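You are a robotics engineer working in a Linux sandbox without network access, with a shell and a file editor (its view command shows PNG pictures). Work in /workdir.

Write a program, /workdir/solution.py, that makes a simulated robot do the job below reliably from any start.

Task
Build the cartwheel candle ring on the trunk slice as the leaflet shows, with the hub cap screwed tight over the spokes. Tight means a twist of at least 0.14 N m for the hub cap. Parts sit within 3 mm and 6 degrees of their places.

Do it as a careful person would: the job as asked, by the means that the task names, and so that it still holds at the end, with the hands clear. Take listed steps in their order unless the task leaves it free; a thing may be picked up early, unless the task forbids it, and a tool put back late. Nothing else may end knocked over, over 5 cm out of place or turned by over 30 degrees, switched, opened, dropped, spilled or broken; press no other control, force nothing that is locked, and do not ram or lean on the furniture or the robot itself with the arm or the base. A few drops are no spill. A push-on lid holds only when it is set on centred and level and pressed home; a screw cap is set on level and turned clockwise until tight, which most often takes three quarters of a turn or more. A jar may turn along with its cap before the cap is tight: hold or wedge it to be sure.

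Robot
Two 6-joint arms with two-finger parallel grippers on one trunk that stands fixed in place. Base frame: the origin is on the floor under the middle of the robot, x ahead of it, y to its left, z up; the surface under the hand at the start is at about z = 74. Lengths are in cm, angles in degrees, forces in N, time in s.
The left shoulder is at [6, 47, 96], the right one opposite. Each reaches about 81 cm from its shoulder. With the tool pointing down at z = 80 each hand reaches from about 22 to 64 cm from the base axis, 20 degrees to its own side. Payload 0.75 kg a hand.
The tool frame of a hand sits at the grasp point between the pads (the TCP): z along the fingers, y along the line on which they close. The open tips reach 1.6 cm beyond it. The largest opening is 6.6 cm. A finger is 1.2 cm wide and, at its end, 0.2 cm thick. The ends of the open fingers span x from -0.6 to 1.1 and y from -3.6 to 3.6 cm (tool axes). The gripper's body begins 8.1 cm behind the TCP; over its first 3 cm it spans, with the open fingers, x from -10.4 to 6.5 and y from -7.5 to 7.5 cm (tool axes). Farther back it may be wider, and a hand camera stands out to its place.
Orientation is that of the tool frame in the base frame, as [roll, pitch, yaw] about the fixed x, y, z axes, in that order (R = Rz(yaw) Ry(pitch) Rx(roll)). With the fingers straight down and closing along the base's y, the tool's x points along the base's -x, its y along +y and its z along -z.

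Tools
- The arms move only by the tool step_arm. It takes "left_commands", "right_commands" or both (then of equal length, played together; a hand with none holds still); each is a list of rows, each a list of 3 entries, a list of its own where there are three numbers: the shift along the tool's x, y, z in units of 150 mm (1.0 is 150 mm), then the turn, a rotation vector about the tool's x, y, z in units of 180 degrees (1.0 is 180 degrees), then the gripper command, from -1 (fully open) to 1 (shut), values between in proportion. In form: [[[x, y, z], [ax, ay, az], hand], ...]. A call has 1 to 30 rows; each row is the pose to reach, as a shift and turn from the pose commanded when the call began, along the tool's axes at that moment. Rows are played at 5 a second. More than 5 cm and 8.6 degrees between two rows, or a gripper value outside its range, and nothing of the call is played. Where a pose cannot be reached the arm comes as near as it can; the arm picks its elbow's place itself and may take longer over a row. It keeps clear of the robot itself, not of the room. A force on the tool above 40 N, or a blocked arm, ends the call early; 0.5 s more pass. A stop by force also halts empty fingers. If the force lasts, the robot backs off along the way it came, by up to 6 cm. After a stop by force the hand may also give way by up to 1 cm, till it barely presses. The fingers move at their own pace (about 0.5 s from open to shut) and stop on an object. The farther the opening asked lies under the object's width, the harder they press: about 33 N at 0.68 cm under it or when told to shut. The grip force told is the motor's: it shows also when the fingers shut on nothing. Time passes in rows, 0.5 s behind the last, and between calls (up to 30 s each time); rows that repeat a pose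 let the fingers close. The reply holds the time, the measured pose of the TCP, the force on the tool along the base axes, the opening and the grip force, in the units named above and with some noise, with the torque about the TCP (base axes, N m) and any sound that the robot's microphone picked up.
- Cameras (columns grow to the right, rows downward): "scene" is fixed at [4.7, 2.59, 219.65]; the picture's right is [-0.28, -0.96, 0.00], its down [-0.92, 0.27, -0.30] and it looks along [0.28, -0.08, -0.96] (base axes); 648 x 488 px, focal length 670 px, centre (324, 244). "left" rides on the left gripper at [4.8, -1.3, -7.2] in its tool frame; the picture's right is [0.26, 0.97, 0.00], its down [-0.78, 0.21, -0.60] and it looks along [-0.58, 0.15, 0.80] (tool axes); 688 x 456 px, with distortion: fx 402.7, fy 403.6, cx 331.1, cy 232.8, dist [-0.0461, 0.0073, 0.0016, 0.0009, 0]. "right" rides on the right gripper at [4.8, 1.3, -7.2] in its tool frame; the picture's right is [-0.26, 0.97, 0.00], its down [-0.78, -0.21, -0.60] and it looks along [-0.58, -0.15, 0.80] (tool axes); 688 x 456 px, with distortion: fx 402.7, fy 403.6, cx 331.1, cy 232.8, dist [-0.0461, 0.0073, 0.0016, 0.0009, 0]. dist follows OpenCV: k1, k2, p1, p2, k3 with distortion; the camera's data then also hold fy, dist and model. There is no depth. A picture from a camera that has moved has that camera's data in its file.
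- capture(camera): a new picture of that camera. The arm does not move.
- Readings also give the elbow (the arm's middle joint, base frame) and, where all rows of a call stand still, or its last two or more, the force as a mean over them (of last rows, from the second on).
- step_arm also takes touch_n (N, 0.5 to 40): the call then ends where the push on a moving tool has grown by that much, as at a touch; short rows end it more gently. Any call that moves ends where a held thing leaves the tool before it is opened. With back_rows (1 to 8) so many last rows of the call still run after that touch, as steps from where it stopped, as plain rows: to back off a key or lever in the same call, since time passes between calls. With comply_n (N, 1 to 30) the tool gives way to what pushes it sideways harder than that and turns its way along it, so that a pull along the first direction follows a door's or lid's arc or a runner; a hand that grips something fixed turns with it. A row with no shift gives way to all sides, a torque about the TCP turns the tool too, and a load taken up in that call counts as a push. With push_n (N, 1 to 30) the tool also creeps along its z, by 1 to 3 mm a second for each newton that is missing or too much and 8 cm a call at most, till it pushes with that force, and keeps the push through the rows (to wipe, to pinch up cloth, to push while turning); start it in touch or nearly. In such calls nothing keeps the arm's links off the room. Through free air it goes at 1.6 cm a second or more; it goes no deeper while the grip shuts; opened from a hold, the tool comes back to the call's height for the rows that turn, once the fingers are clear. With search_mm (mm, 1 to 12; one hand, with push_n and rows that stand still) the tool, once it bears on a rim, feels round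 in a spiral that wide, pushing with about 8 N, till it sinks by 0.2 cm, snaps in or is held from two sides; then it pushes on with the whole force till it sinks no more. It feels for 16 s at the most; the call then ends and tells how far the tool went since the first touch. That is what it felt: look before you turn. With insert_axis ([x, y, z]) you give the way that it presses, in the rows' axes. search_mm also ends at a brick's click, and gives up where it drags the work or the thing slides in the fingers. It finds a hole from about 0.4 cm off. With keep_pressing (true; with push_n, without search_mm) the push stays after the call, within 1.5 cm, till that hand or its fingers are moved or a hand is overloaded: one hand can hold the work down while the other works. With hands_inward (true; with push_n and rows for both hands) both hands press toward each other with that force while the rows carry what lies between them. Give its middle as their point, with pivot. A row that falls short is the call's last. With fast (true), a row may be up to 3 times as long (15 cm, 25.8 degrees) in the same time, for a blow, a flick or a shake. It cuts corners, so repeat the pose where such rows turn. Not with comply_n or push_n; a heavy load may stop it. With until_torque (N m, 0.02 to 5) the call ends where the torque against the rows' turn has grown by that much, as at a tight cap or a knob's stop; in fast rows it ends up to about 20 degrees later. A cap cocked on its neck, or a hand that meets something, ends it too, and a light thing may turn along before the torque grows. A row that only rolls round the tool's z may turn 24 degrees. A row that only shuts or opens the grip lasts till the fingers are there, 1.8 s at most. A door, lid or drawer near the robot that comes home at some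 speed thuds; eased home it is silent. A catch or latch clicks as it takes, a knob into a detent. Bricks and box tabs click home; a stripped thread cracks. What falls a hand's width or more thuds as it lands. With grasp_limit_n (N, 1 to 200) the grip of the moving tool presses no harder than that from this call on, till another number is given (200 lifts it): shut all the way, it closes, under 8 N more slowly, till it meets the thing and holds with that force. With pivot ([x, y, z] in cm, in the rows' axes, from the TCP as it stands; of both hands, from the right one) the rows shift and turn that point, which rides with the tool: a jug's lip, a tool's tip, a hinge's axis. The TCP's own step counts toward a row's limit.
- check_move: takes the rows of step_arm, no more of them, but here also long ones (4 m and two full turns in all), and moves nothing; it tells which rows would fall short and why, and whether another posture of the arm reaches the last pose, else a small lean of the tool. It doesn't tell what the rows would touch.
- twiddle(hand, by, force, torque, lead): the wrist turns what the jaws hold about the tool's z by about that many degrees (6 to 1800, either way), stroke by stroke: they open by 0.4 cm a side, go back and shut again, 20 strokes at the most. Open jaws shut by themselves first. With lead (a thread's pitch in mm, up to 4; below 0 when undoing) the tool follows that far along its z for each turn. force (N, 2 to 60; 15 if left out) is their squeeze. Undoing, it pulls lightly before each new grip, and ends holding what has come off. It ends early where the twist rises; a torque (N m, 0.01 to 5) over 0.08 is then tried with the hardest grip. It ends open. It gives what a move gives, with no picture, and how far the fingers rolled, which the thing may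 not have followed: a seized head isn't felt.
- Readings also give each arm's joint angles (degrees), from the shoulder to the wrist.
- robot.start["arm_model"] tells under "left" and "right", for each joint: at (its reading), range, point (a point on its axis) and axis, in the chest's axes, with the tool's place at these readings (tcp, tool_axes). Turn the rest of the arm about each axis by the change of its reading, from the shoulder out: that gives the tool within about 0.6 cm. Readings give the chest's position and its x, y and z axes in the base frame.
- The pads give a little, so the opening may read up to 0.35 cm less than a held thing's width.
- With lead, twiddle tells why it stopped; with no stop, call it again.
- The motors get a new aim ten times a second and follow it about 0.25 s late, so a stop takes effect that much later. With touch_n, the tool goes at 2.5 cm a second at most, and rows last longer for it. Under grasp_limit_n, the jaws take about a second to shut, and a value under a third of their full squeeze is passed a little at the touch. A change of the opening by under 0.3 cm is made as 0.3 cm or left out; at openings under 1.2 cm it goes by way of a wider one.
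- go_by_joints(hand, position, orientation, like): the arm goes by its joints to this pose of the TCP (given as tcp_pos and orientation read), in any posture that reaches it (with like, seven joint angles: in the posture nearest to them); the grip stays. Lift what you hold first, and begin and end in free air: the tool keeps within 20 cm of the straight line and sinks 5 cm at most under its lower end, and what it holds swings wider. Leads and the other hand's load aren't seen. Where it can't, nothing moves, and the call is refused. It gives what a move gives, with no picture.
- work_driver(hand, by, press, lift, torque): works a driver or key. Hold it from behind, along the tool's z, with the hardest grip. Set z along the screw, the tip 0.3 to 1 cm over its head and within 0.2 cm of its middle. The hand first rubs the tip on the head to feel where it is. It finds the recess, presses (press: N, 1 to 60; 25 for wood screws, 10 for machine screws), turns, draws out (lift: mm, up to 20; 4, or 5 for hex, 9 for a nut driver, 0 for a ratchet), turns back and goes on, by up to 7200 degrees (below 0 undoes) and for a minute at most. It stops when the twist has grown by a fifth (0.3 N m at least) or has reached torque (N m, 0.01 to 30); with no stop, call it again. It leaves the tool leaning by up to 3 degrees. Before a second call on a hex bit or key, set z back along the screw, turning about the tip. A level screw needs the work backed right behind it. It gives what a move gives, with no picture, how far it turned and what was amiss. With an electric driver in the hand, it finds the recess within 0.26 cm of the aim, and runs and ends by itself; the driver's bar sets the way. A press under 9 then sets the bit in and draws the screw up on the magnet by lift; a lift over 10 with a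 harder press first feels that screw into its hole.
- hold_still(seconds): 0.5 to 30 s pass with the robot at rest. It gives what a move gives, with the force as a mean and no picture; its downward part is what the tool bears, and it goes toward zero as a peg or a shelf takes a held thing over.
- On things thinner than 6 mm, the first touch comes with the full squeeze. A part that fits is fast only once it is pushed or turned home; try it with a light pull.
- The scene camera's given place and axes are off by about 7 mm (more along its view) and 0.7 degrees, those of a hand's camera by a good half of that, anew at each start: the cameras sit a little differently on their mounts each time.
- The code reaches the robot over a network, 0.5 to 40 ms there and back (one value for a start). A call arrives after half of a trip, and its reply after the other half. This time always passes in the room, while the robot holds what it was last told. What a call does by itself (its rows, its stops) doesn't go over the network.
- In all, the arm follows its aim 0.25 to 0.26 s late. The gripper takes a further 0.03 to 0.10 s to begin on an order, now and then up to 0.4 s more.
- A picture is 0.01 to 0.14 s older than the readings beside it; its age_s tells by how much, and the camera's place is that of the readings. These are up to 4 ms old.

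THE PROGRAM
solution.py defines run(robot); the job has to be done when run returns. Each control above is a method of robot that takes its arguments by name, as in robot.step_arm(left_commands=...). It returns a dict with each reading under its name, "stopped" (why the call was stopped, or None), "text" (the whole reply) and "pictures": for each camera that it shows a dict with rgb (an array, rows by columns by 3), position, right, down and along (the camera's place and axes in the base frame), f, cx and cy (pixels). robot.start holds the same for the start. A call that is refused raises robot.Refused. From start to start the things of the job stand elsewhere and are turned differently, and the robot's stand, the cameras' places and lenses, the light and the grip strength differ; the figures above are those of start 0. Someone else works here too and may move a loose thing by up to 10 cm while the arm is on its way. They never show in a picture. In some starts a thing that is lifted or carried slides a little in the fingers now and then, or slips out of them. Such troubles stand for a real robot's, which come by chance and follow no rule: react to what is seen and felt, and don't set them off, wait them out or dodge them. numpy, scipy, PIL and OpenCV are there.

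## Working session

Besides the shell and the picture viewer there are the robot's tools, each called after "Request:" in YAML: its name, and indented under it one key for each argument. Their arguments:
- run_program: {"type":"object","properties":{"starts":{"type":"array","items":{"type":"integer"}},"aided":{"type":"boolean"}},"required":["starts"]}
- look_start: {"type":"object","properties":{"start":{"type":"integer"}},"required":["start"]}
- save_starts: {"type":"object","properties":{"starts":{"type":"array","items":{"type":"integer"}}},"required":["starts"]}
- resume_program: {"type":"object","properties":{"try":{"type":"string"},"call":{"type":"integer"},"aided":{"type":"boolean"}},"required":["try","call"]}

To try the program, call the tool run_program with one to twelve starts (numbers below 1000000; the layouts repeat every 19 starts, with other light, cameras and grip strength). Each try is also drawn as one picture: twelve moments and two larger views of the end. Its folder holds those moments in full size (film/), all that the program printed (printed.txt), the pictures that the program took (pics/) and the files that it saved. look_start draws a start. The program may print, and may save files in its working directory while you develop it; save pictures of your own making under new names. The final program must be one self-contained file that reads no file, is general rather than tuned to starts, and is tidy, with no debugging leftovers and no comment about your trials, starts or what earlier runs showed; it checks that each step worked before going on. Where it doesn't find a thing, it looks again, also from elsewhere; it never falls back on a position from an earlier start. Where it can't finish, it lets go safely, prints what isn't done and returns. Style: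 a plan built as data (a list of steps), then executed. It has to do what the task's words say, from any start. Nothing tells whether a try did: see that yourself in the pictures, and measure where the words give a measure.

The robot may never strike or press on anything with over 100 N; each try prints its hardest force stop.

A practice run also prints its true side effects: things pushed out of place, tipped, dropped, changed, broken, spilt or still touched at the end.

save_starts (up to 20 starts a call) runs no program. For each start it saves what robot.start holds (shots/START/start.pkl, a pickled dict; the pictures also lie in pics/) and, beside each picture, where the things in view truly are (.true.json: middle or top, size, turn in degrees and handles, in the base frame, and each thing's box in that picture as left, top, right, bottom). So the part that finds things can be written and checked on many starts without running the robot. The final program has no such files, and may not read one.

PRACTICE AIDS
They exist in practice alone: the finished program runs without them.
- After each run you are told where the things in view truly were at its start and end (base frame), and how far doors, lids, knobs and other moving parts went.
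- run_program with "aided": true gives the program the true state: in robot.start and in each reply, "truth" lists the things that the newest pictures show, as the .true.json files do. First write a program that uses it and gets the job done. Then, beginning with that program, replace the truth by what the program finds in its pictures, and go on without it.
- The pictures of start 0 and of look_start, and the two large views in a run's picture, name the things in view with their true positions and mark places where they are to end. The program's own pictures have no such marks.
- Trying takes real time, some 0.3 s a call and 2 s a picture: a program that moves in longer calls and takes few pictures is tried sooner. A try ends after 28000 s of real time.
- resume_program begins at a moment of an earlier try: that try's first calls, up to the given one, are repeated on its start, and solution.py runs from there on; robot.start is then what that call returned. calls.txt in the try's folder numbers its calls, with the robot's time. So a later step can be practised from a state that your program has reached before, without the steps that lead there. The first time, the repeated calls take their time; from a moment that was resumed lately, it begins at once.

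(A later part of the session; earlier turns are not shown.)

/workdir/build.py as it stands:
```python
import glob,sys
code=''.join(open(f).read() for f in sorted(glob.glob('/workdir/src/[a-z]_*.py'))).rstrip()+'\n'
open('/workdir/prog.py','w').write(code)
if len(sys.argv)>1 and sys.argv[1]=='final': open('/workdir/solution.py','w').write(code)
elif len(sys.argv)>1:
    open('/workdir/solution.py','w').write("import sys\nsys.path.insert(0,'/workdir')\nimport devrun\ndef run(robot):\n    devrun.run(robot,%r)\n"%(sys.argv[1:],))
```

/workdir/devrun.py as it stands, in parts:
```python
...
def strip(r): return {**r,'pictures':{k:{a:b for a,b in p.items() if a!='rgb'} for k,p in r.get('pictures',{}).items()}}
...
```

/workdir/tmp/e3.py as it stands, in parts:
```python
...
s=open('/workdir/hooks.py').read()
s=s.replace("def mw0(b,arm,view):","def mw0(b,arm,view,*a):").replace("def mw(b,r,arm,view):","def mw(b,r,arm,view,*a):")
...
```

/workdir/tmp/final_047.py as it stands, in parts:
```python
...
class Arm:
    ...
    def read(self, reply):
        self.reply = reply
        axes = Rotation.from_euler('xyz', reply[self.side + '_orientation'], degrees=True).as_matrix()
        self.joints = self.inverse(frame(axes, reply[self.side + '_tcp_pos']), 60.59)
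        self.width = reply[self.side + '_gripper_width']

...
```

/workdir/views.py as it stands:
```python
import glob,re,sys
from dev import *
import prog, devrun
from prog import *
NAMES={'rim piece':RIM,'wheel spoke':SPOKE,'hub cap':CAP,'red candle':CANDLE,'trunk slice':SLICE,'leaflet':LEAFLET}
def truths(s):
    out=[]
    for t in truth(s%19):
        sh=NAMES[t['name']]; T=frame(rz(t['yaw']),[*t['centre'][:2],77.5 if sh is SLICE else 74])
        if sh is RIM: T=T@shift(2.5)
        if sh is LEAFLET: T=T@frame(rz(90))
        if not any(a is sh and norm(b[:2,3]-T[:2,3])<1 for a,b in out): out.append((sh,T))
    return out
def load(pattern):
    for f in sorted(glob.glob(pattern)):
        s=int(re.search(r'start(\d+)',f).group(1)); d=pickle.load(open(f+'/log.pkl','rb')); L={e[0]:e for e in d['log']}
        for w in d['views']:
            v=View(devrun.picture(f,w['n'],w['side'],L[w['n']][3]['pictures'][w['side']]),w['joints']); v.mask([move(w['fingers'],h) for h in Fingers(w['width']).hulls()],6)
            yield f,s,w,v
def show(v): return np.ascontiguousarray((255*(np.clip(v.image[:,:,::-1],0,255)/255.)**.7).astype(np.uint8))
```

View /workdir/tmp/a.png

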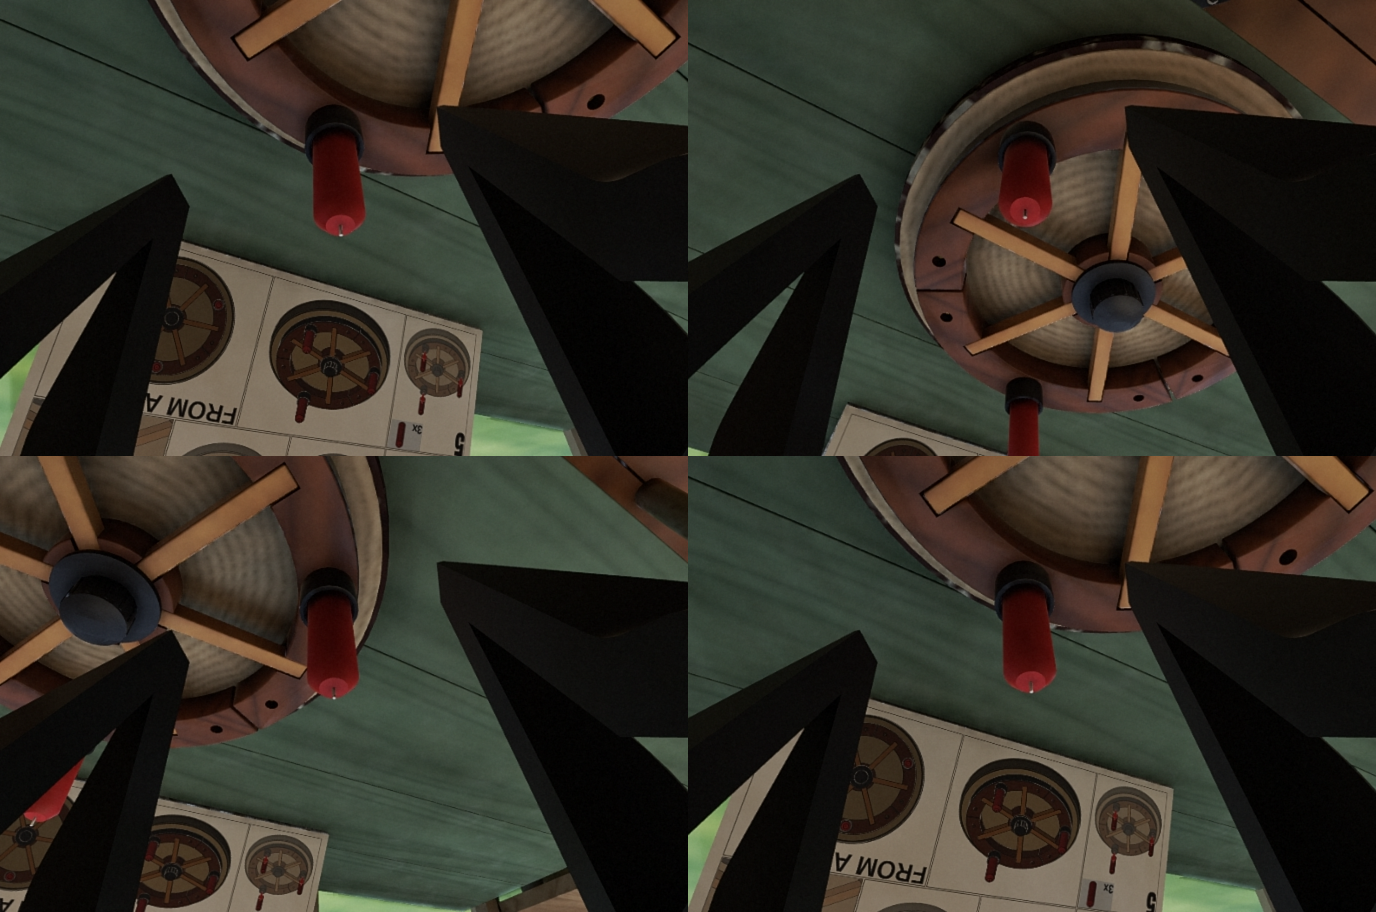

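```bash
cd /workdir && cat > endcheck.py <<'E'
import re,sys,numpy as np
txt=open(sys.argv[1]).read().strip().split('\n')
for line in txt:
    name,rest=line.split(':',1)
    it=re.findall(r'([a-z])\[([-\d.]+),([-\d.]+),([-\d.]+),([-\d.]+)\]',rest.replace(' ',''))
    P=[(k,*map(float,v)) for k,*v in it]
    _,x0,y0,z0,a0=P[0]; worst=0;wa=0;cnt={}
    for k,x,y,z,a in P[1:]:
        r,off,per,h={'r':(9.3,90,120,79.4),'c':(11.85,90,120,83.2),'s':(6.79,0,60,79.0),'h':(0,0,360,80.95)}[k]
        ang=a0+off+per*np.arange(360//per)
        d=np.hypot(x-x0-r*np.cos(np.radians(ang)),y-y0-r*np.sin(np.radians(ang)));i=d.argmin()
        worst=max(worst,np.hypot(d[i],z-h));cnt.setdefault(k,set()).add(i)
        if k=='r': wa=max(wa,abs((a-ang[i]+180)%360-180))
        if k=='s': wa=max(wa,abs((a-ang[i]+90)%180-90))
    print(name,{k:len(v) for k,v in cnt.items()},'worst %.1f mm %.0f deg'%(10*worst,wa))
E
cat > tmp/end047.txt <<'E'
3002: t[37.7,-1.5,77.5,7] r[30.3,-7.0,79.4,-143] c[36.4,10.2,83.2,0] r[36.6,7.8,79.4,97] c[48.6,-6.1,83.2,0] r[46.3,-5.1,79.4,-23] c[28.2,-8.5,83.2,0] s[44.4,-0.6,79.0,7] s[35.1,-7.6,79.0,67] s[33.7,4.0,79.0,-54] s[31.0,-2.2,79.0,-173] s[41.8,-6.8,79.0,-53] s[40.4,4.8,79.0,67] h[37.7,-1.5,81.0,0]
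3003: t[41.5,-4.1,77.5,-93] r[50.8,-4.6,79.4,-3] c[36.2,6.5,83.2,0] r[36.3,-11.9,79.4,-123] c[53.3,-4.8,83.2,0] r[37.3,4.3,79.4,117] c[35.0,-14.0,83.2,0] s[35.4,-7.1,79.0,-154] s[47.2,-7.8,79.0,-33] s[41.9,2.7,79.0,-93] s[47.6,-1.0,79.0,27] s[35.8,-0.3,79.0,146] s[41.1,-10.8,79.0,86] h[41.5,-4.1,81.0,0]
3004: t[35.5,0.1,77.5,-180] r[27.4,4.8,79.4,150] c[35.4,-11.8,83.2,0] r[43.6,4.8,79.4,30] c[45.8,6.0,83.2,0] r[35.5,-9.2,79.4,-90] c[25.3,6.0,83.2,0] s[32.1,-5.7,79.0,60] s[38.9,-5.7,79.0,-60] s[28.7,0.1,79.0,180] s[32.1,6.0,79.0,-60] s[39.0,6.0,79.0,60] s[42.3,0.1,79.0,0] h[35.5,0.1,80.9,0]
3005: t[43.2,-3.6,77.5,-87] r[38.2,4.2,79.4,123] c[37.9,-14.1,83.2,0] r[39.0,-11.8,79.4,-117] c[55.1,-3.0,83.2,0] r[52.6,-3.1,79.4,3] c[36.9,6.4,83.2,0] s[37.6,-7.2,79.0,-147] s[49.0,0.1,79.0,33] s[37.2,-0.5,79.0,152] s[49.3,-6.6,79.0,-27] s[43.6,-10.4,79.0,93] s[42.9,3.2,79.0,93] h[43.2,-3.6,81.0,0]
3006: t[36.7,0.3,77.5,-91] r[32.1,8.5,79.4,119] c[30.9,10.7,83.2,0] r[31.9,-7.6,79.4,-121] c[30.6,-9.7,83.2,0] r[46.0,0.2,79.4,-1] c[48.5,0.2,83.2,0] s[36.8,7.1,79.0,-91] s[30.8,-2.9,79.0,29] s[42.5,-3.1,79.0,-31] s[30.9,3.9,79.0,149] s[36.6,-6.4,79.0,-91] s[42.6,3.7,79.0,-151] h[36.7,0.3,80.9,0]
3007: t[41.4,-2.0,77.5,-84] r[50.6,-1.0,79.4,6] c[34.4,7.7,83.2,0] r[35.9,5.6,79.4,126] c[36.6,-12.8,83.2,0] r[37.6,-10.4,79.4,-114] c[53.2,-0.7,83.2,0] s[35.9,-5.9,79.0,-144] s[35.3,0.8,79.0,156] s[47.6,-4.7,79.0,-24] s[42.1,-8.7,79.0,-84] s[40.7,4.8,79.0,96] s[46.9,2.0,79.0,-144] h[41.4,-2.0,80.9,0]
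3008: t[35.2,-1.4,77.5,-180] r[43.3,3.3,79.4,30] c[35.4,-13.1,83.2,0] r[27.2,3.3,79.4,150] c[25.0,4.6,83.2,0] r[35.3,-10.6,79.4,-90] c[45.5,4.6,83.2,0] s[31.9,-7.2,79.0,-119] s[38.6,4.6,79.0,60] s[31.8,4.6,79.0,120] s[28.5,-1.3,79.0,180] s[42.1,-1.3,79.0,-180] s[38.7,-7.1,79.0,120] h[35.2,-1.4,80.9,0]
3009: t[37.5,-0.1,77.5,-13] r[44.3,-6.4,79.4,-43] c[46.2,-8.0,83.2,0] r[39.6,9.0,79.4,77] c[26.2,-3.5,83.2,0] r[28.6,-2.8,79.4,-163] c[40.2,11.5,83.2,0] s[44.2,-1.6,79.0,-13] s[32.9,-4.9,79.0,-133] s[35.5,6.4,79.0,-73] s[39.5,-6.5,79.0,107] s[30.9,1.4,79.0,-13] s[42.2,5.0,79.0,47] h[37.5,-0.1,81.0,0]
3010: t[37.1,-1.8,77.5,0] r[45.2,-6.5,79.4,-30] c[26.9,-7.6,83.2,0] r[29.1,-6.4,79.4,-150] c[37.1,10.1,83.2,0] r[37.1,7.5,79.4,90] c[47.4,-7.7,83.2,0] s[40.5,-7.7,79.0,121] s[33.7,4.1,79.0,-60] s[33.7,-7.6,79.0,-120] s[30.3,-1.8,79.0,180] s[40.4,4.0,79.0,-120] s[43.8,-1.8,79.0,-180] h[37.1,-1.8,81.0,0]
3011: t[40.6,-2.6,77.5,-108] r[38.6,6.6,79.4,102] c[31.9,-10.6,83.2,0] r[33.7,-8.8,79.4,-137] c[38.1,9.1,83.2,0] r[49.5,-5.3,79.4,-17] c[51.9,-6.0,83.2,0] s[42.7,3.9,79.0,73] s[45.2,-7.5,79.0,133] s[36.1,2.5,79.0,132] s[38.6,-9.0,79.0,72] s[47.2,-1.0,79.0,13] s[34.0,-4.0,79.0,12] h[40.6,-2.6,81.0,0]
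3012: t[41.4,-2.2,77.5,-91] r[36.6,-10.2,79.4,-121] c[35.4,-12.4,83.2,0] r[50.7,-2.4,79.4,-1] r[36.9,5.9,79.4,119] c[35.7,8.2,83.2,0] s[47.2,-5.7,79.0,-31] s[47.4,1.1,79.0,-151] s[41.3,-8.9,79.0,-91] s[35.5,-5.4,79.0,29] s[41.5,4.6,79.0,89] s[35.6,1.3,79.0,149] h[41.4,-2.2,81.0,0]
3013: t[42.0,-2.7,77.5,-89] r[37.5,-10.8,79.4,-119] c[36.0,7.5,83.2,0] r[51.4,-2.6,79.4,1] c[36.3,-13.1,83.2,0] r[37.3,5.3,79.4,121] c[53.9,-2.5,83.2,0] s[36.1,0.6,79.0,151] s[42.0,4.0,79.0,91] s[42.2,-9.4,79.0,91] s[47.9,0.8,79.0,-149] s[48.0,-6.0,79.0,151] s[36.2,-6.2,79.0,31] h[42.0,-2.7,81.0,0]
E
python3 endcheck.py tmp/end047.txt; for s in 3008 3010; do echo $s $(grep go_by runs/047_start$s/calls.txt | awk '{printf "%s@%s ",$1,$2}'); done; cat devrun.py | head -70
```

```text
3002 {'r': 3, 'c': 3, 's': 6, 'h': 1} worst 1.6 mm 1 deg
3003 {'r': 3, 'c': 3, 's': 6, 'h': 1} worst 1.3 mm 1 deg
3004 {'r': 3, 'c': 3, 's': 6, 'h': 1} worst 1.1 mm 0 deg
3005 {'r': 3, 'c': 3, 's': 6, 'h': 1} worst 1.7 mm 1 deg
3006 {'r': 3, 'c': 3, 's': 6, 'h': 1} worst 1.6 mm 0 deg
3007 {'r': 3, 'c': 3, 's': 6, 'h': 1} worst 1.2 mm 0 deg
3008 {'r': 3, 'c': 3, 's': 6, 'h': 1} worst 2.5 mm 1 deg
3009 {'r': 3, 'c': 3, 's': 6, 'h': 1} worst 1.8 mm 0 deg
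3010 {'r': 3, 'c': 3, 's': 6, 'h': 1} worst 1.4 mm 1 deg
3011 {'r': 3, 'c': 3, 's': 6, 'h': 1} worst 2.6 mm 1 deg
3012 {'r': 3, 'c': 2, 's': 6, 'h': 1} worst 1.1 mm 0 deg
3013 {'r': 3, 'c': 3, 's': 6, 'h': 1} worst 1.5 mm 0 deg
3008 1@1.4 2@3.1 512@834.5 529@866.7 546@896.5 563@926.1 565@928.0 575@947.8 584@962.0
3010 1@1.3 2@2.9 431@712.2 557@941.5 566@955.7
"""Dev harness: records replies, traces, checkpoints. Not part of the final program."""
import pickle, time, traceback, copyreg, io, sys, os, json
import numpy as np, cv2
import prog
np.set_printoptions(suppress=True,precision=2,linewidth=170)
SHAPES={k:v for k,v in vars(prog).items() if isinstance(v,prog.Shape)}
class Rec:
    def __init__(s,robot,n0=0): s._r=robot; s.start=robot.start; s.Refused=robot.Refused; s.log=[]; s.n=n0; s.t=0
    def __getattr__(s,name):
        f=getattr(s._r,name)
        def call(**kw):
            s.n+=1
            try: r=f(**kw)
            except s.Refused as e: s.log.append((s.n,name,kw,str(e))); raise
            s.log.append((s.n,name,kw,strip(r))); s.t=r.get('t',s.t)
            if r.get('stopped'): print('   [%d] STOP'%s.n,r['stopped'])
            if 'sound' in r.get('text','').lower(): print('   [%d]'%s.n,[l for l in r['text'].split('\n') if 'sound' in l.lower()])
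            return r
        return call
def strip(r): return {**r,'pictures':{k:{a:b for a,b in p.items() if a!='rgb'} for k,p in r.get('pictures',{}).items()}}
class P(pickle.Pickler):
    def persistent_id(s,o):
        if isinstance(o,(Rec,Replay)): return 'robot'
        for k,v in SHAPES.items():
            if o is v: return k
def dumps(o):
    b=io.BytesIO(); P(b).dump(o); return b.getvalue()
def loads(b,robot=None):
    u=pickle.Unpickler(io.BytesIO(b)); u.persistent_load=lambda k:robot if k=='robot' else SHAPES[k]; return u.load()
_maps={}
def picfile(folder,n):
    if folder not in _maps:
        import glob
        caps=[e[0] for e in pickle.load(open(folder+'/log.pkl','rb'))['log'] if e[1]=='capture']
        fs=sorted(glob.glob(folder+'/pics/*.png'),key=lambda f:int(os.path.basename(f).split('_')[0])); _maps[folder]=dict(zip(caps[::-1],fs[::-1]))
    return _maps[folder][n]
def picture(folder,n,cam,meta): return {**meta,'rgb':cv2.imread(picfile(folder,n))[:,:,::-1].copy()}
class Replay:
    class Refused(Exception): pass
    def __init__(s,folder,n0=None):
        d=pickle.load(open(folder+'/log.pkl','rb')); s.folder=folder; s.start=d['start']; s.log=[e for e in d['log'] if n0 is None or e[0]>n0]; s.k=0; s.n=0; s.t=0
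    def __getattr__(s,name):
        def call(**kw):
            if s.k>=len(s.log): raise SystemExit('log ends')
            n,nm,k0,r=s.log[s.k]; s.k+=1; s.n=n
            if nm!=name: raise SystemExit('diverged at %d: %s/%s'%(n,nm,name))
            if isinstance(r,str): raise s.Refused(r)
            s.t=r.get('t',s.t)
            return {**r,'pictures':{c:picture(s.folder,n,c,m) for c,m in r['pictures'].items()}}
        return call
def run(robot,args):
    import hooks
    if args[0]=='auto':
        for a in args[1:]:
            a=a.split(':'); r=[e[3] for e in pickle.load(open('/workdir/runs/'+a[0]+'/log.pkl','rb'))['log'] if e[0]<=int(a[1]) and 'right_tcp_pos' in e[3]][-1]
            if abs(r['t']-robot.start['t'])<3: args=['resume']+a; break
    n0=int(args[2]) if args[0]=='resume' else 0
    R=Rec(robot,n0); S=hooks.install(R); t0=time.time(); c0=time.process_time()
    if args[0]=='drop':
        g=np.random.default_rng(int(abs(robot.start['left_torque'][0]*1e4+robot.start['right_contact_force'][1]*977+robot.start['left_contact_force'][0]*131)))
        plan={k:(int(g.integers(1,n+1)),float(g.choice([.15,.3,.3,.55,1.]))) for k,n in (('rim piece',3),('spoke',6),('hub cap',1),('candle',3)) if k.split()[-1] in args[1:]}; print(plan); hooks.inject(R,S,plan)
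    S.pop('log_',0)
    try:
        if args[0]=='resume': hooks.resume(R,args[1],n0,args[3:])
        else: prog.run(R)
    except Exception: traceback.print_exc(file=sys.stdout)
    finally:
        pickle.dump(dict(start=strip(robot.start),log=R.log,**S),open('log.pkl','wb'))
        print('calls %d pics %d simt %.0f real %.0f cpu %.0f'%(R.n,sum(e[1]=='capture' for e in R.log),R.t,time.time()-t0,time.process_time()-c0))
```

View /workdir/runs/047_start3010/film.png

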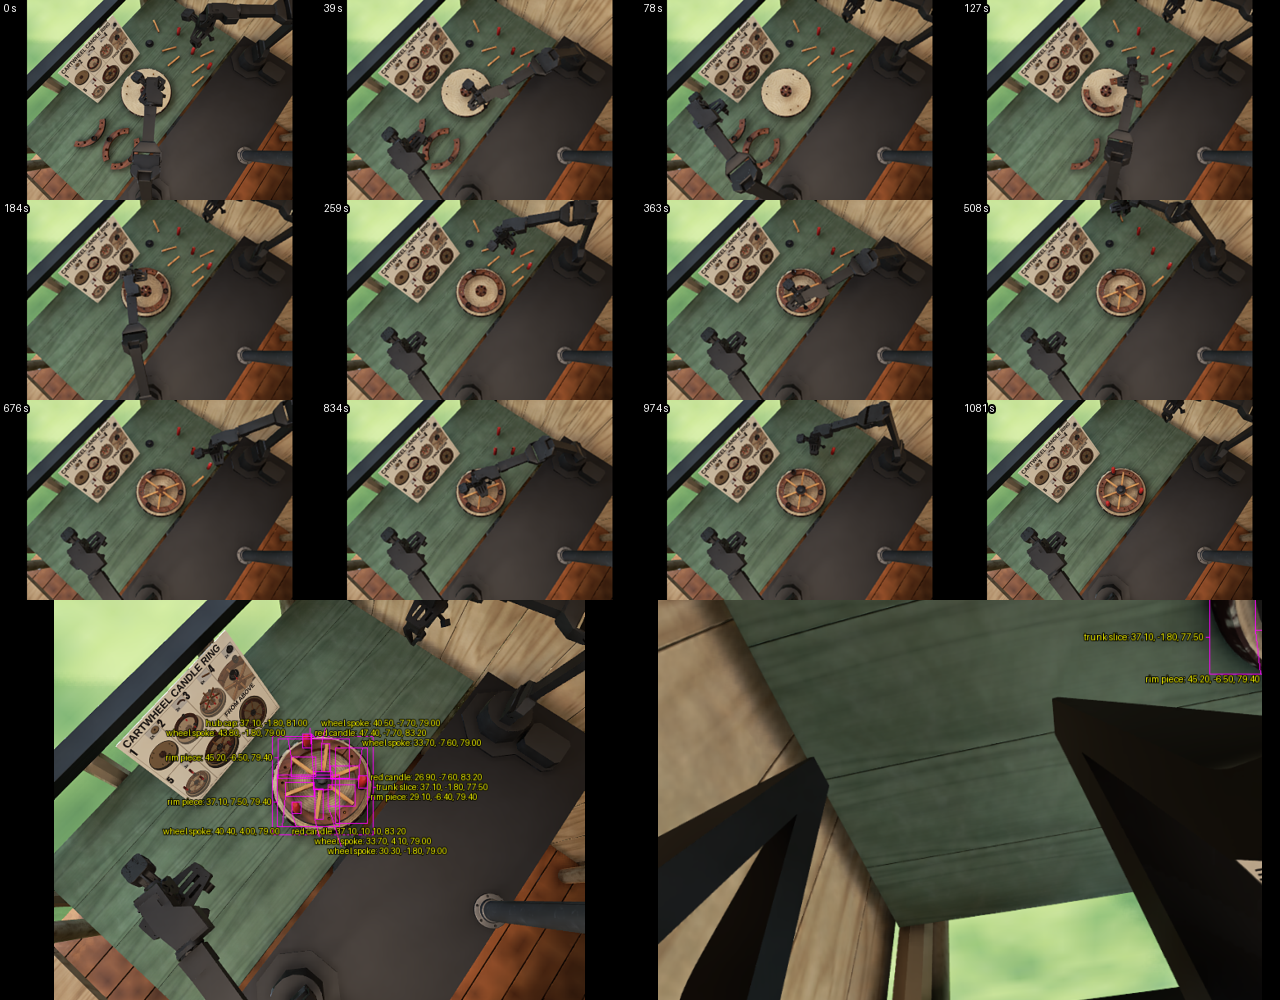

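```bash
cd /workdir && sed -n '424,436p' runs/047_start3010/calls.txt | tr '\n' ';'; echo; sed -n '503,590p' runs/047_start3008/calls.txt | awk '{printf "%s:%s:%s ",$1,$2,substr($4,1,2)}'; echo; python3 - <<'E'
import glob,os
from PIL import Image
def pics(folder):
    caps=[int(l.split()[0]) for l in open(folder+'/calls.txt') if 'capture' in l]
    fs=sorted(glob.glob(folder+'/pics/*.png'),key=lambda f:int(os.path.basename(f).split('_')[0]))
    return dict(zip(caps[::-1],fs[::-1]))
m=pics('runs/047_start3010'); ks=sorted(m); i=max(j for j,k in enumerate(ks) if k<430)
sel=ks[i-1:i+5]; print(sel)
im=Image.new('RGB',(516*3,342*2))
for j,k in enumerate(sel): im.paste(Image.open(m[k]).resize((516,342)),(516*(j%3),342*(j//3)))
im.save('tmp/a.png')
E
grep -h -o "STOP.*torque.*" runs/041_start*/printed.txt | cut -c1-200 | head -5; grep -h -o "STOP.*" runs/04[1-6]_start*/printed.txt | sed 's/[0-9.]\+/N/g' | sort | uniq -c | sort -rn | cut -c1-220
```

```text
424 705.6 s step_arm;425 705.6 s capture;426 707.4 s step_arm;427 708.5 s step_arm;428 709.7 s step_arm;429 710.8 s step_arm;430 711.5 s step_arm;431 712.2 s go_by_joints;432 713.6 s step_arm;433 715.9 s step_arm;434 720.5 s step_arm;435 720.5 s capture;436 723.2 s step_arm;
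503:816.1:st 504:817.3:st 505:818.6:st 506:819.8:st 507:823.3:st 508:823.3:ca 509:826.1:st 510:827.5:st 511:833.8:st 512:834.5:go 513:835.7:st 514:837.0:st 515:838.2:st 516:840.5:st 517:840.6:ca 518:843.6:st 519:844.9:st 520:855.8:st 521:857.4:st 522:858.8:st 523:859.9:st 524:860.8:st 525:860.9:ca 526:863.3:st 527:864.6:st 528:866.0:st 529:866.7:go 530:867.9:st 531:869.2:st 532:870.4:st 533:871.3:st 534:871.3:ca 535:874.3:st 536:875.6:st 537:886.4:st 538:887.5:st 539:888.9:st 540:890.0:st 541:891.0:st 542:891.0:ca 543:893.4:st 544:894.7:st 545:895.7:st 546:896.5:go 547:897.6:st 548:899.0:st 549:900.1:st 550:900.9:st 551:900.9:ca 552:903.6:st 553:905.0:st 554:915.8:st 555:917.0:st 556:918.3:st 557:919.5:st 558:920.4:st 559:920.5:ca 560:922.8:st 561:924.1:st 562:925.4:st 563:926.1:go 564:927.2:st 565:928.0:go 566:929.4:st 567:931.8:st 568:936.4:st 569:936.4:ca 570:941.7:st 571:941.8:ca 572:944.7:st 573:946.1:st 574:947.0:st 575:947.8:go 576:948.9:st 577:950.3:st 578:951.4:st 579:952.2:st 580:952.2:ca 581:954.8:st 582:956.1:st 583:961.3:st 584:962.0:go 585:963.2:st 586:964.5:st 587:966.7:st 588:967.8:st 589:967.9:ca 590:974.0:st 
[423, 425, 435, 437, 439, 441]
STOP stopped in row 15 (right hand): the torque grew by the amount asked; the commanded pose is now the measured one
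STOP stopped in row 11 (right hand): the torque grew by the amount asked; the commanded pose is now the measured one
STOP stopped in row 15 (right hand): the torque grew by the amount asked; the commanded pose is now the measured one
STOP stopped in row 7 (right hand): the torque grew by the amount asked; the commanded pose is now the measured one
STOP stopped in row 15 (right hand): the torque grew by the amount asked; the commanded pose is now the measured one
     26 STOP stopped in row N (right hand): the torque grew by the amount asked; the commanded pose is now the measured one
      6 STOP stopped in row N (right hand): the held thing left the tool; the commanded pose is now the measured one
      2 STOP stopped in row N (left hand): the held thing left the tool; the commanded pose is now the measured one
```

View /workdir/tmp/a.png

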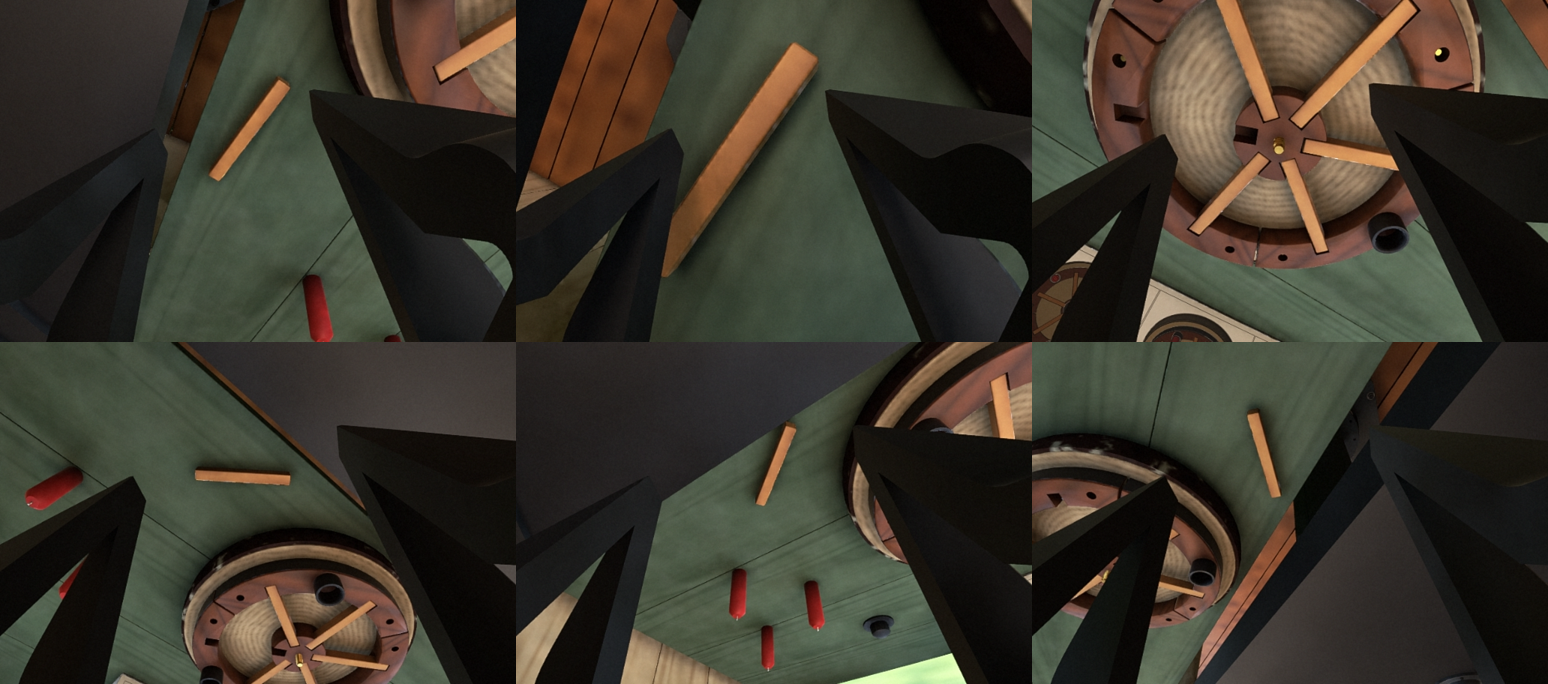

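```bash
cd /workdir && for s in 3002 3003 3004 3005 3006 3007 3009 3011 3012 3013; do echo $s $(grep go_by runs/047_start$s/calls.txt | awk 'NR>2{printf "%s@%s ",$1,$2}'); done
cat > solution.py <<'E'
def run(robot):
    s = robot.start
    print(s['stopped'], 'torque', s['right_torque'], 'force', s['right_contact_force'], 'width', s['right_gripper_width'], 'grip', s['right_grip_force'], 'joints', s['right_joint angles'])
    robot.capture(camera='right')
E
```

```text
3002 72@91.3 561@902.2 570@915.0
3003 433@691.8 442@705.1
3004 409@655.3 418@667.7
3005 114@162.8 127@182.6 140@202.7 153@222.7 166@243.5 514@832.0 523@846.3
3006 4@7.1 137@187.8 611@1060.0 760@1346.3 769@1358.9
3007 499@809.1 508@822.2
3009 591@952.0 600@964.3
3011 773@1225.1 782@1238.0 887@1391.7
3012 429@691.7 521@874.7 530@887.3
3013 465@781.2 474@796.4
```

Request:
resume_program:
  try: "047_start3008"
  call: 519

```text
start 3008: the program ran to its end; ended at 845 s after 1 calls; force stops 0; side effects: cartwheel cap is still touched; picture: runs/048_start3008/film.png
truly, at the start (base frame, cm): trunk slice middle [38.6, 5.6, 77.5], turned 179.0 degrees; rim piece middle [29.3, 37.9, 76.0], turned 1.0 degrees; red candle middle [29.4, -13.8, 77.6], turned -164.0 degrees; rim piece middle [40.9, 40.9, 76.0], turned 4.0 degrees; red candle middle [56.5, -28.8, 77.6], turned -34.0 degrees; rim piece middle [56.6, 45.2, 76.0], turned 13.0 degrees; red candle middle [66.3, -32.3, 77.6], turned -46.0 degrees; wheel spoke middle [34.3, -19.9, 74.6], turned -83.0 degrees; wheel spoke middle [26.5, -23.3, 74.6], turned 133.0 degrees; wheel spoke middle [39.1, -43.3, 74.6], turned 7.0 degrees; wheel spoke middle [31.1, -33.9, 74.6], turned -127.0 degrees; wheel spoke middle [63.8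, -46.8, 74.6], turned -156.0 degrees; wheel spoke middle [42.5, -20.0, 74.6], turned 65.0 degrees; hub cap middle [50.9, -18.2, 75.3], turned 0.0 degrees; leaflet middle [73.7, 5.1, 87.3], turned -85.0 degrees
truly, at the end (base frame, cm): trunk slice middle [35.5, -1.0, 77.5], turned -180.0 degrees; rim piece middle [43.6, 3.7, 79.4], turned 30.0 degrees; red candle middle [53.6, -39.2, 77.6], turned 146.0 degrees; rim piece middle [27.5, 3.7, 79.4], turned 150.0 degrees; red candle middle [56.5, -28.8, 77.6], turned -34.0 degrees; rim piece middle [35.5, -10.2, 79.4], turned -90.0 degrees; red candle middle [66.3, -32.3, 77.6], turned -46.0 degrees; wheel spoke middle [32.2, -6.7, 79.0], turned -120.0 degrees; wheel spoke middle [39.0, 5.0, 79.0], turned 60.0 degrees; wheel spoke middle [32.2, 5.0, 79.0], turned 120.0 degrees; wheel spoke middle [28.8, -0.9, 79.0], turned 180.0 degrees; wheel spoke middle [42.4, -0.9, 79.0], turned -180.0 degrees; wheel spoke middle [38.9, -6.7, 79.0], turned 120.0 degrees; hub cap middle [35.5, -1.0, 81.0], turned 36.0 degrees; leaflet middle [73.7, 5.1, 87.3], turned -85.0 degrees
None torque [0.19, 0.04, 0.01] force [-2.9, -5.1, 2.4] width 3.11 grip 22.2 joints [60.3, 52.4, 0.0, 53.6, -10.6, 76.6, -160.3]
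```

Request:
resume_program:
  try: "047_start3008"
  call: 520

```text
start 3008: the program ran to its end; ended at 856 s after 1 calls; force stops 0; side effects: cartwheel cap is still touched; picture: runs/049_start3008/film.png
truly, at the start (base frame, cm): trunk slice middle [38.6, 5.6, 77.5], turned 179.0 degrees; rim piece middle [29.3, 37.9, 76.0], turned 1.0 degrees; red candle middle [29.4, -13.8, 77.6], turned -164.0 degrees; rim piece middle [40.9, 40.9, 76.0], turned 4.0 degrees; red candle middle [56.5, -28.8, 77.6], turned -34.0 degrees; rim piece middle [56.6, 45.2, 76.0], turned 13.0 degrees; red candle middle [66.3, -32.3, 77.6], turned -46.0 degrees; wheel spoke middle [34.3, -19.9, 74.6], turned -83.0 degrees; wheel spoke middle [26.5, -23.3, 74.6], turned 133.0 degrees; wheel spoke middle [39.1, -43.3, 74.6], turned 7.0 degrees; wheel spoke middle [31.1, -33.9, 74.6], turned -127.0 degrees; wheel spoke middle [63.8, -46.8, 74.6], turned -156.0 degrees; wheel spoke middle [42.5, -20.0, 74.6], turned 65.0 degrees; hub cap middle [50.9, -18.2, 75.3], turned 0.0 degrees; leaflet middle [73.7, 5.1, 87.3], turned -85.0 degrees
truly, at the end (base frame, cm): trunk slice middle [35.5, -1.0, 77.5], turned -180.0 degrees; rim piece middle [43.6, 3.7, 79.4], turned 30.0 degrees; red candle middle [53.6, -39.2, 77.6], turned 146.0 degrees; rim piece middle [27.5, 3.7, 79.4], turned 150.0 degrees; red candle middle [56.5, -28.8, 77.6], turned -34.0 degrees; rim piece middle [35.5, -10.2, 79.4], turned -90.0 degrees; red candle middle [66.3, -32.3, 77.6], turned -46.0 degrees; wheel spoke middle [32.2, -6.7, 79.0], turned -120.0 degrees; wheel spoke middle [39.0, 5.0, 79.0], turned 60.0 degrees; wheel spoke middle [32.2, 5.0, 79.0], turned 120.0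 degrees; wheel spoke middle [28.8, -0.9, 79.0], turned 180.0 degrees; wheel spoke middle [42.4, -0.9, 79.0], turned -180.0 degrees; wheel spoke middle [38.9, -6.7, 79.0], turned 120.0 degrees; hub cap middle [35.5, -1.0, 80.9], turned 31.0 degrees; leaflet middle [73.7, 5.1, 87.3], turned -85.0 degrees
None torque [0.26, -0.16, 0.11] force [4.4, 2.0, 0.1] width 2.66 grip 21.6 joints [59.5, 52.6, 0.0, 53.2, -10.9, 76.0, -120.4]
```

Request:
resume_program:
  try: "047_start3008"
  call: 554

```text
start 3008: the program ran to its end; ended at 916 s after 1 calls; force stops 0; side effects: cartwheel cap is still touched; picture: runs/050_start3008/film.png
truly, at the start (base frame, cm): trunk slice middle [38.6, 5.6, 77.5], turned 179.0 degrees; rim piece middle [29.3, 37.9, 76.0], turned 1.0 degrees; red candle middle [29.4, -13.8, 77.6], turned -164.0 degrees; rim piece middle [40.9, 40.9, 76.0], turned 4.0 degrees; red candle middle [56.5, -28.8, 77.6], turned -34.0 degrees; rim piece middle [56.6, 45.2, 76.0], turned 13.0 degrees; red candle middle [66.3, -32.3, 77.6], turned -46.0 degrees; wheel spoke middle [34.3, -19.9, 74.6], turned -83.0 degrees; wheel spoke middle [26.5, -23.3, 74.6], turned 133.0 degrees; wheel spoke middle [39.1, -43.3, 74.6], turned 7.0 degrees; wheel spoke middle [31.1, -33.9, 74.6], turned -127.0 degrees; wheel spoke middle [63.8, -46.8, 74.6], turned -156.0 degrees; wheel spoke middle [42.5, -20.0, 74.6], turned 65.0 degrees; hub cap middle [50.9, -18.2, 75.3], turned 0.0 degrees; leaflet middle [73.7, 5.1, 87.3], turned -85.0 degrees
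truly, at the end (base frame, cm): trunk slice middle [35.5, -1.0, 77.5], turned -180.0 degrees; rim piece middle [43.6, 3.7, 79.4], turned 30.0 degrees; red candle middle [53.6, -39.2, 77.6], turned 146.0 degrees; rim piece middle [27.5, 3.7, 79.4], turned 150.0 degrees; red candle middle [56.5, -28.8, 77.6], turned -34.0 degrees; rim piece middle [35.5, -10.2, 79.4], turned -90.0 degrees; red candle middle [66.3, -32.3, 77.6], turned -46.0 degrees; wheel spoke middle [32.2, -6.8, 79.0], turned -120.0 degrees; wheel spoke middle [38.9, 4.9, 79.0], turned 60.0 degrees; wheel spoke middle [32.1, 4.9, 79.0], turned 120.0 degrees; wheel spoke middle [28.8, -1.0, 79.0], turned 180.0 degrees; wheel spoke middle [42.4, -0.9, 79.0], turned -180.0 degrees; wheel spoke middle [38.9, -6.8, 79.0], turned 120.0 degrees; hub cap middle [35.5, -1.0, 80.9], turned 31.0 degrees; leaflet middle [73.7, 5.1, 87.3], turned -85.0 degrees
None torque [0.1, -0.09, 0.12] force [3.8, 0.7, 1.8] width 2.65 grip 21.5 joints [59.5, 52.5, 0.0, 53.4, -11.0, 75.9, -120.5]
```

Request:
resume_program:
  try: "047_start3008"
  call: 583

```text
start 3008: the program ran to its end; ended at 961 s after 1 calls; force stops 0; side effects: cartwheel cap is still touched; picture: runs/051_start3008/film.png
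truly, at the start (base frame, cm): trunk slice middle [38.6, 5.6, 77.5], turned 179.0 degrees; rim piece middle [29.3, 37.9, 76.0], turned 1.0 degrees; red candle middle [29.4, -13.8, 77.6], turned -164.0 degrees; rim piece middle [40.9, 40.9, 76.0], turned 4.0 degrees; red candle middle [56.5, -28.8, 77.6], turned -34.0 degrees; rim piece middle [56.6, 45.2, 76.0], turned 13.0 degrees; red candle middle [66.3, -32.3, 77.6], turned -46.0 degrees; wheel spoke middle [34.3, -19.9, 74.6], turned -83.0 degrees; wheel spoke middle [26.5, -23.3, 74.6], turned 133.0 degrees; wheel spoke middle [39.1, -43.3, 74.6], turned 7.0 degrees; wheel spoke middle [31.1, -33.9, 74.6], turned -127.0 degrees; wheel spoke middle [63.8, -46.8, 74.6], turned -156.0 degrees; wheel spoke middle [42.5, -20.0, 74.6], turned 65.0 degrees; hub cap middle [50.9, -18.2, 75.3], turned 0.0 degrees; leaflet middle [73.7, 5.1, 87.3], turned -85.0 degrees
truly, at the end (base frame, cm): trunk slice middle [35.2, -1.4, 77.5], turned -180.0 degrees; rim piece middle [43.3, 3.3, 79.4], turned 30.0 degrees; red candle middle [53.6, -39.2, 77.6], turned 146.0 degrees; rim piece middle [27.2, 3.3, 79.4], turned 150.0 degrees; red candle middle [56.5, -28.8, 77.6], turned -34.0 degrees; rim piece middle [35.3, -10.6, 79.4], turned -90.0 degrees; red candle middle [66.3, -32.3, 77.6], turned -46.0 degrees; wheel spoke middle [31.9, -7.2, 79.0], turned -120.0 degrees; wheel spoke middle [38.6, 4.6, 79.0], turned 60.0 degrees; wheel spoke middle [31.9, 4.6, 79.0], turned 120.0 degrees; wheel spoke middle [28.5, -1.3, 79.0], turned 180.0 degrees; wheel spoke middle [42.1, -1.3, 79.0], turned -180.0 degrees; wheel spoke middle [38.7, -7.1, 79.0], turned 120.0 degrees; hub cap middle [35.2, -1.4, 81.0], turned 31.0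 degrees; leaflet middle [73.7, 5.1, 87.3], turned -85.0 degrees
stopped in row 14 (right hand): the torque grew by the amount asked; the commanded pose is now the measured one torque [-0.37, 0.12, -0.1] force [1.7, 2.7, -1.4] width 2.95 grip 22.1 joints [60.0, 51.1, 0.0, 56.1, -10.6, 74.6, -144.8]
```

```bash
cd /workdir; cat tq.py | head -30; python3 - <<'E'
import pickle,glob
import numpy as np
for f in sorted(glob.glob('runs/0[234]*/log.pkl')):
    try: L=pickle.load(open(f,'rb'))['log']
    except Exception as e: continue
    out=[]
    for i,(n,name,kw,r) in enumerate(L):
        if kw.get('until_torque') and not isinstance(r,str) and (r['stopped'] or kw['until_torque']>.15):
            p=L[i-1][3]
            out.append('%.2f:%s d%.0f w%.2f>%.2f tz%.2f'%(kw['until_torque'],'S' if r['stopped'] else '-',r['right_joint angles'][6]-p['right_joint angles'][6],p['right_gripper_width'],r['right_gripper_width'],r['right_torque'][2])); g=r['right_grip_force']
    if out and f[5:8] in('028','036','041'): print(f[5:-8],'g%.0f'%g,' | '.join(o for o in out if o.startswith('0.2')))
E
cat > solution.py <<'E'
def run(robot):
    def cap():
        r = robot.capture(camera='right')
        t = r['truth']; t = t if isinstance(t, list) else t.get('things', t)
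        return [x for x in t if 'cap' in str(x.get('name', x))]
    print(str(cap())[:600])
E
```

```text
from views import *
d=pickle.load(open('runs/015_start2/log.pkl','rb')); L={e[0]:e for e in d['log']}
b=devrun.loads(d['checks'][150],None); arm=b.arms['right']
np.set_printoptions(suppress=True,precision=2,linewidth=200,sign=' ',floatmode='fixed')
G=pickle.load(open('tmp/go.pkl','rb'))
print(L[168][3]['text'][:600]); print({k:v for k,v in L[168][3].items() if k.startswith('right')})
for n,side,s,goal,a0,a1,q,lag in G:
    if 209<=n<=251:
        r=L[n][3]; w=np.r_[r['right_contact_force'],r['right_torque']]; T=arm.forward(q); J=[]
        for k in range(6):
            T2=arm.forward(q+1e-3*np.eye(6)[k]); J.append(np.r_[(T2-T)[:3,3]/100,Rotation.from_matrix(T2[:3,:3]@T[:3,:3].T).as_rotvec()]/np.radians(1e-3))
        print(n,'lag',(q-a1)[[0,1,2,4]],'tau',(np.array(J)@w)[[0,1,2,4]],'q-read',(q-np.delete(r['right_joint angles'],2))[[0,1,2,4]])
028_start39 g31 0.20:S d11 w3.14>3.07 tz-0.03
028_start45 g28 0.20:S d3 w3.10>3.10 tz-0.05
028_start48 g33 0.20:S d8 w3.07>3.07 tz-0.12
028_start49 g30 0.20:S d3 w3.12>3.12 tz-0.09
028_start51 g22 0.20:S d25 w3.12>3.06 tz-0.03
028_start52 g28 0.20:S d7 w3.04>3.04 tz-0.05
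028_start54 g33 0.20:S d1 w3.10>3.10 tz-0.11
028_start56 g23 0.20:S d21 w3.12>3.06 tz-0.01
028_start57 g33 0.20:S d5 w3.08>3.08 tz-0.09
028_start59 g33 0.20:S d2 w3.12>3.12 tz-0.18
028_start61 g27 0.20:S d4 w3.04>3.04 tz-0.05
028_start63 g27 0.20:S d20 w3.16>3.08 tz-0.09
036_start1901 g22 0.20:S d26 w3.12>3.04 tz-0.15
036_start1903 g26 0.20:S d23 w3.14>3.04 tz-0.07
036_start1904 g33 0.20:S d3 w3.12>3.12 tz-0.08
036_start1907 g26 0.20:S d3 w3.11>3.11 tz0.00
036_start1909 g23 0.20:S d11 w3.15>3.09 tz-0.06
036_start1910 g21 0.20:S d8 w3.10>3.10 tz-0.05
036_start1911 g25 0.20:S d2 w3.11>3.11 tz-0.20
036_start1912 g33 0.20:S d7 w3.02>3.02 tz-0.09
036_start1914 g20 0.20:S d2 w3.08>3.08 tz-0.14
036_start1915 g22 0.20:S d15 w3.09>3.09 tz-0.13
036_start1916 g33 0.20:S d4 w3.13>3.09 tz-0.05
036_start1917 g32 0.20:S d12 w3.11>3.07 tz-0.14
041_start2014 g33 0.20:S d13 w3.09>3.09 tz-0.13
041_start2016 g31 0.20:S d6 w3.07>3.04 tz-0.01
041_start2017 g33 0.20:S d11 w3.12>3.12 tz-0.20
041_start2018 g21 0.20:S d18 w3.15>3.04 tz-0.04
041_start2019 g21 0.20:S d3 w3.07>3.07 tz-0.02
041_start2022 g26 0.20:S d6 w3.11>3.04 tz0.01
041_start2023 g30 0.20:S d2 w3.06>3.04 tz0.01
041_start2025 g33 0.20:S d6 w3.04>3.04 tz-0.17
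041_start2027 g24 0.20:S d26 w3.14>3.00 tz0.07
041_start2031 g31 0.20:S d3 w3.10>3.08 tz0.02
041_start2032 g34 0.20:S d1 w3.14>3.14 tz-0.06
```

Request:
resume_program:
  try: "047_start3008"
  call: 510
  aided: true

```text
start 3008: the program ran to its end; ended at 828 s after 1 calls; force stops 0; side effects: cartwheel cap is still touched; picture: runs/052_start3008/film.png
truly, at the start (base frame, cm): trunk slice middle [38.6, 5.6, 77.5], turned 179.0 degrees; rim piece middle [29.3, 37.9, 76.0], turned 1.0 degrees; red candle middle [29.4, -13.8, 77.6], turned -164.0 degrees; rim piece middle [40.9, 40.9, 76.0], turned 4.0 degrees; red candle middle [56.5, -28.8, 77.6], turned -34.0 degrees; rim piece middle [56.6, 45.2, 76.0], turned 13.0 degrees; red candle middle [66.3, -32.3, 77.6], turned -46.0 degrees; wheel spoke middle [34.3, -19.9, 74.6], turned -83.0 degrees; wheel spoke middle [26.5, -23.3, 74.6], turned 133.0 degrees; wheel spoke middle [39.1, -43.3, 74.6], turned 7.0 degrees; wheel spoke middle [31.1, -33.9, 74.6], turned -127.0 degrees; wheel spoke middle [63.8, -46.8, 74.6], turned -156.0 degrees; wheel spoke middle [42.5, -20.0, 74.6], turned 65.0 degrees; hub cap middle [50.9, -18.2, 75.3], turned 0.0 degrees; leaflet middle [73.7, 5.1, 87.3], turned -85.0 degrees
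truly, at the end (base frame, cm): trunk slice middle [35.5, -0.9, 77.5], turned -180.0 degrees; rim piece middle [43.6, 3.7, 79.4], turned 30.0 degrees; red candle middle [53.6, -39.2, 77.6], turned 146.0 degrees; rim piece middle [27.5, 3.8, 79.4], turned 150.0 degrees; red candle middle [56.5, -28.8, 77.6], turned -34.0 degrees; rim piece middle [35.5, -10.2, 79.4], turned -90.0 degrees; red candle middle [66.3, -32.3, 77.6], turned -46.0 degrees; wheel spoke middle [32.2, -6.7, 79.0], turned -120.0 degrees; wheel spoke middle [39.0, 5.0, 79.0], turned 60.0 degrees; wheel spoke middle [32.2, 5.0, 79.0], turned 120.0 degrees; wheel spoke middle [28.8, -0.9, 79.0], turned 180.0 degrees; wheel spoke middle [42.4, -0.9, 79.0], turned -180.0 degrees; wheel spoke middle [38.9, -6.7, 79.0], turned 120.0 degrees; hub cap middle [35.5, -0.9, 81.0], turned -165.0 degrees; leaflet middle [73.7, 5.1, 87.3], turned -85.0 degrees
[{'name': 'hub cap', 'centre': [35.5, -0.9, 81.0], 'size': [5.6, 5.6, 2.6], 'yaw': -165.0, 'tilt': 0, 'foot_top_z': [79.7, 82.3]}]
```

```bash
cd /workdir && cat > solution.py <<'E'
def run(robot):
    def cap():
        r = robot.capture(camera='right')
        return [(x['yaw'], x['centre'][2]) for x in r['truth'] if x['name'] == 'hub cap']
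    def roll(a, n=1, still=3):
        rows = [[[0, 0, 0], [0, 0, a * min(k + 1, n) / n / 180], 1] for k in range(n + still)]
        return robot.step_arm(right_commands=rows, grasp_limit_n=200)
    cmd = 0
    for a, n in [(60, 8), (60, 8), (10, 2), (10, 2)] + [(3, 1)] * 22:
        r = roll(a, n); cmd += a
        print(cmd, 'roll %.1f' % (r['right_joint angles'][6] + 160), 'tz', r['right_torque'][2], 'w', r['right_gripper_width'], cap(), r['stopped'] or '')
E
```

```text
(no output)
```

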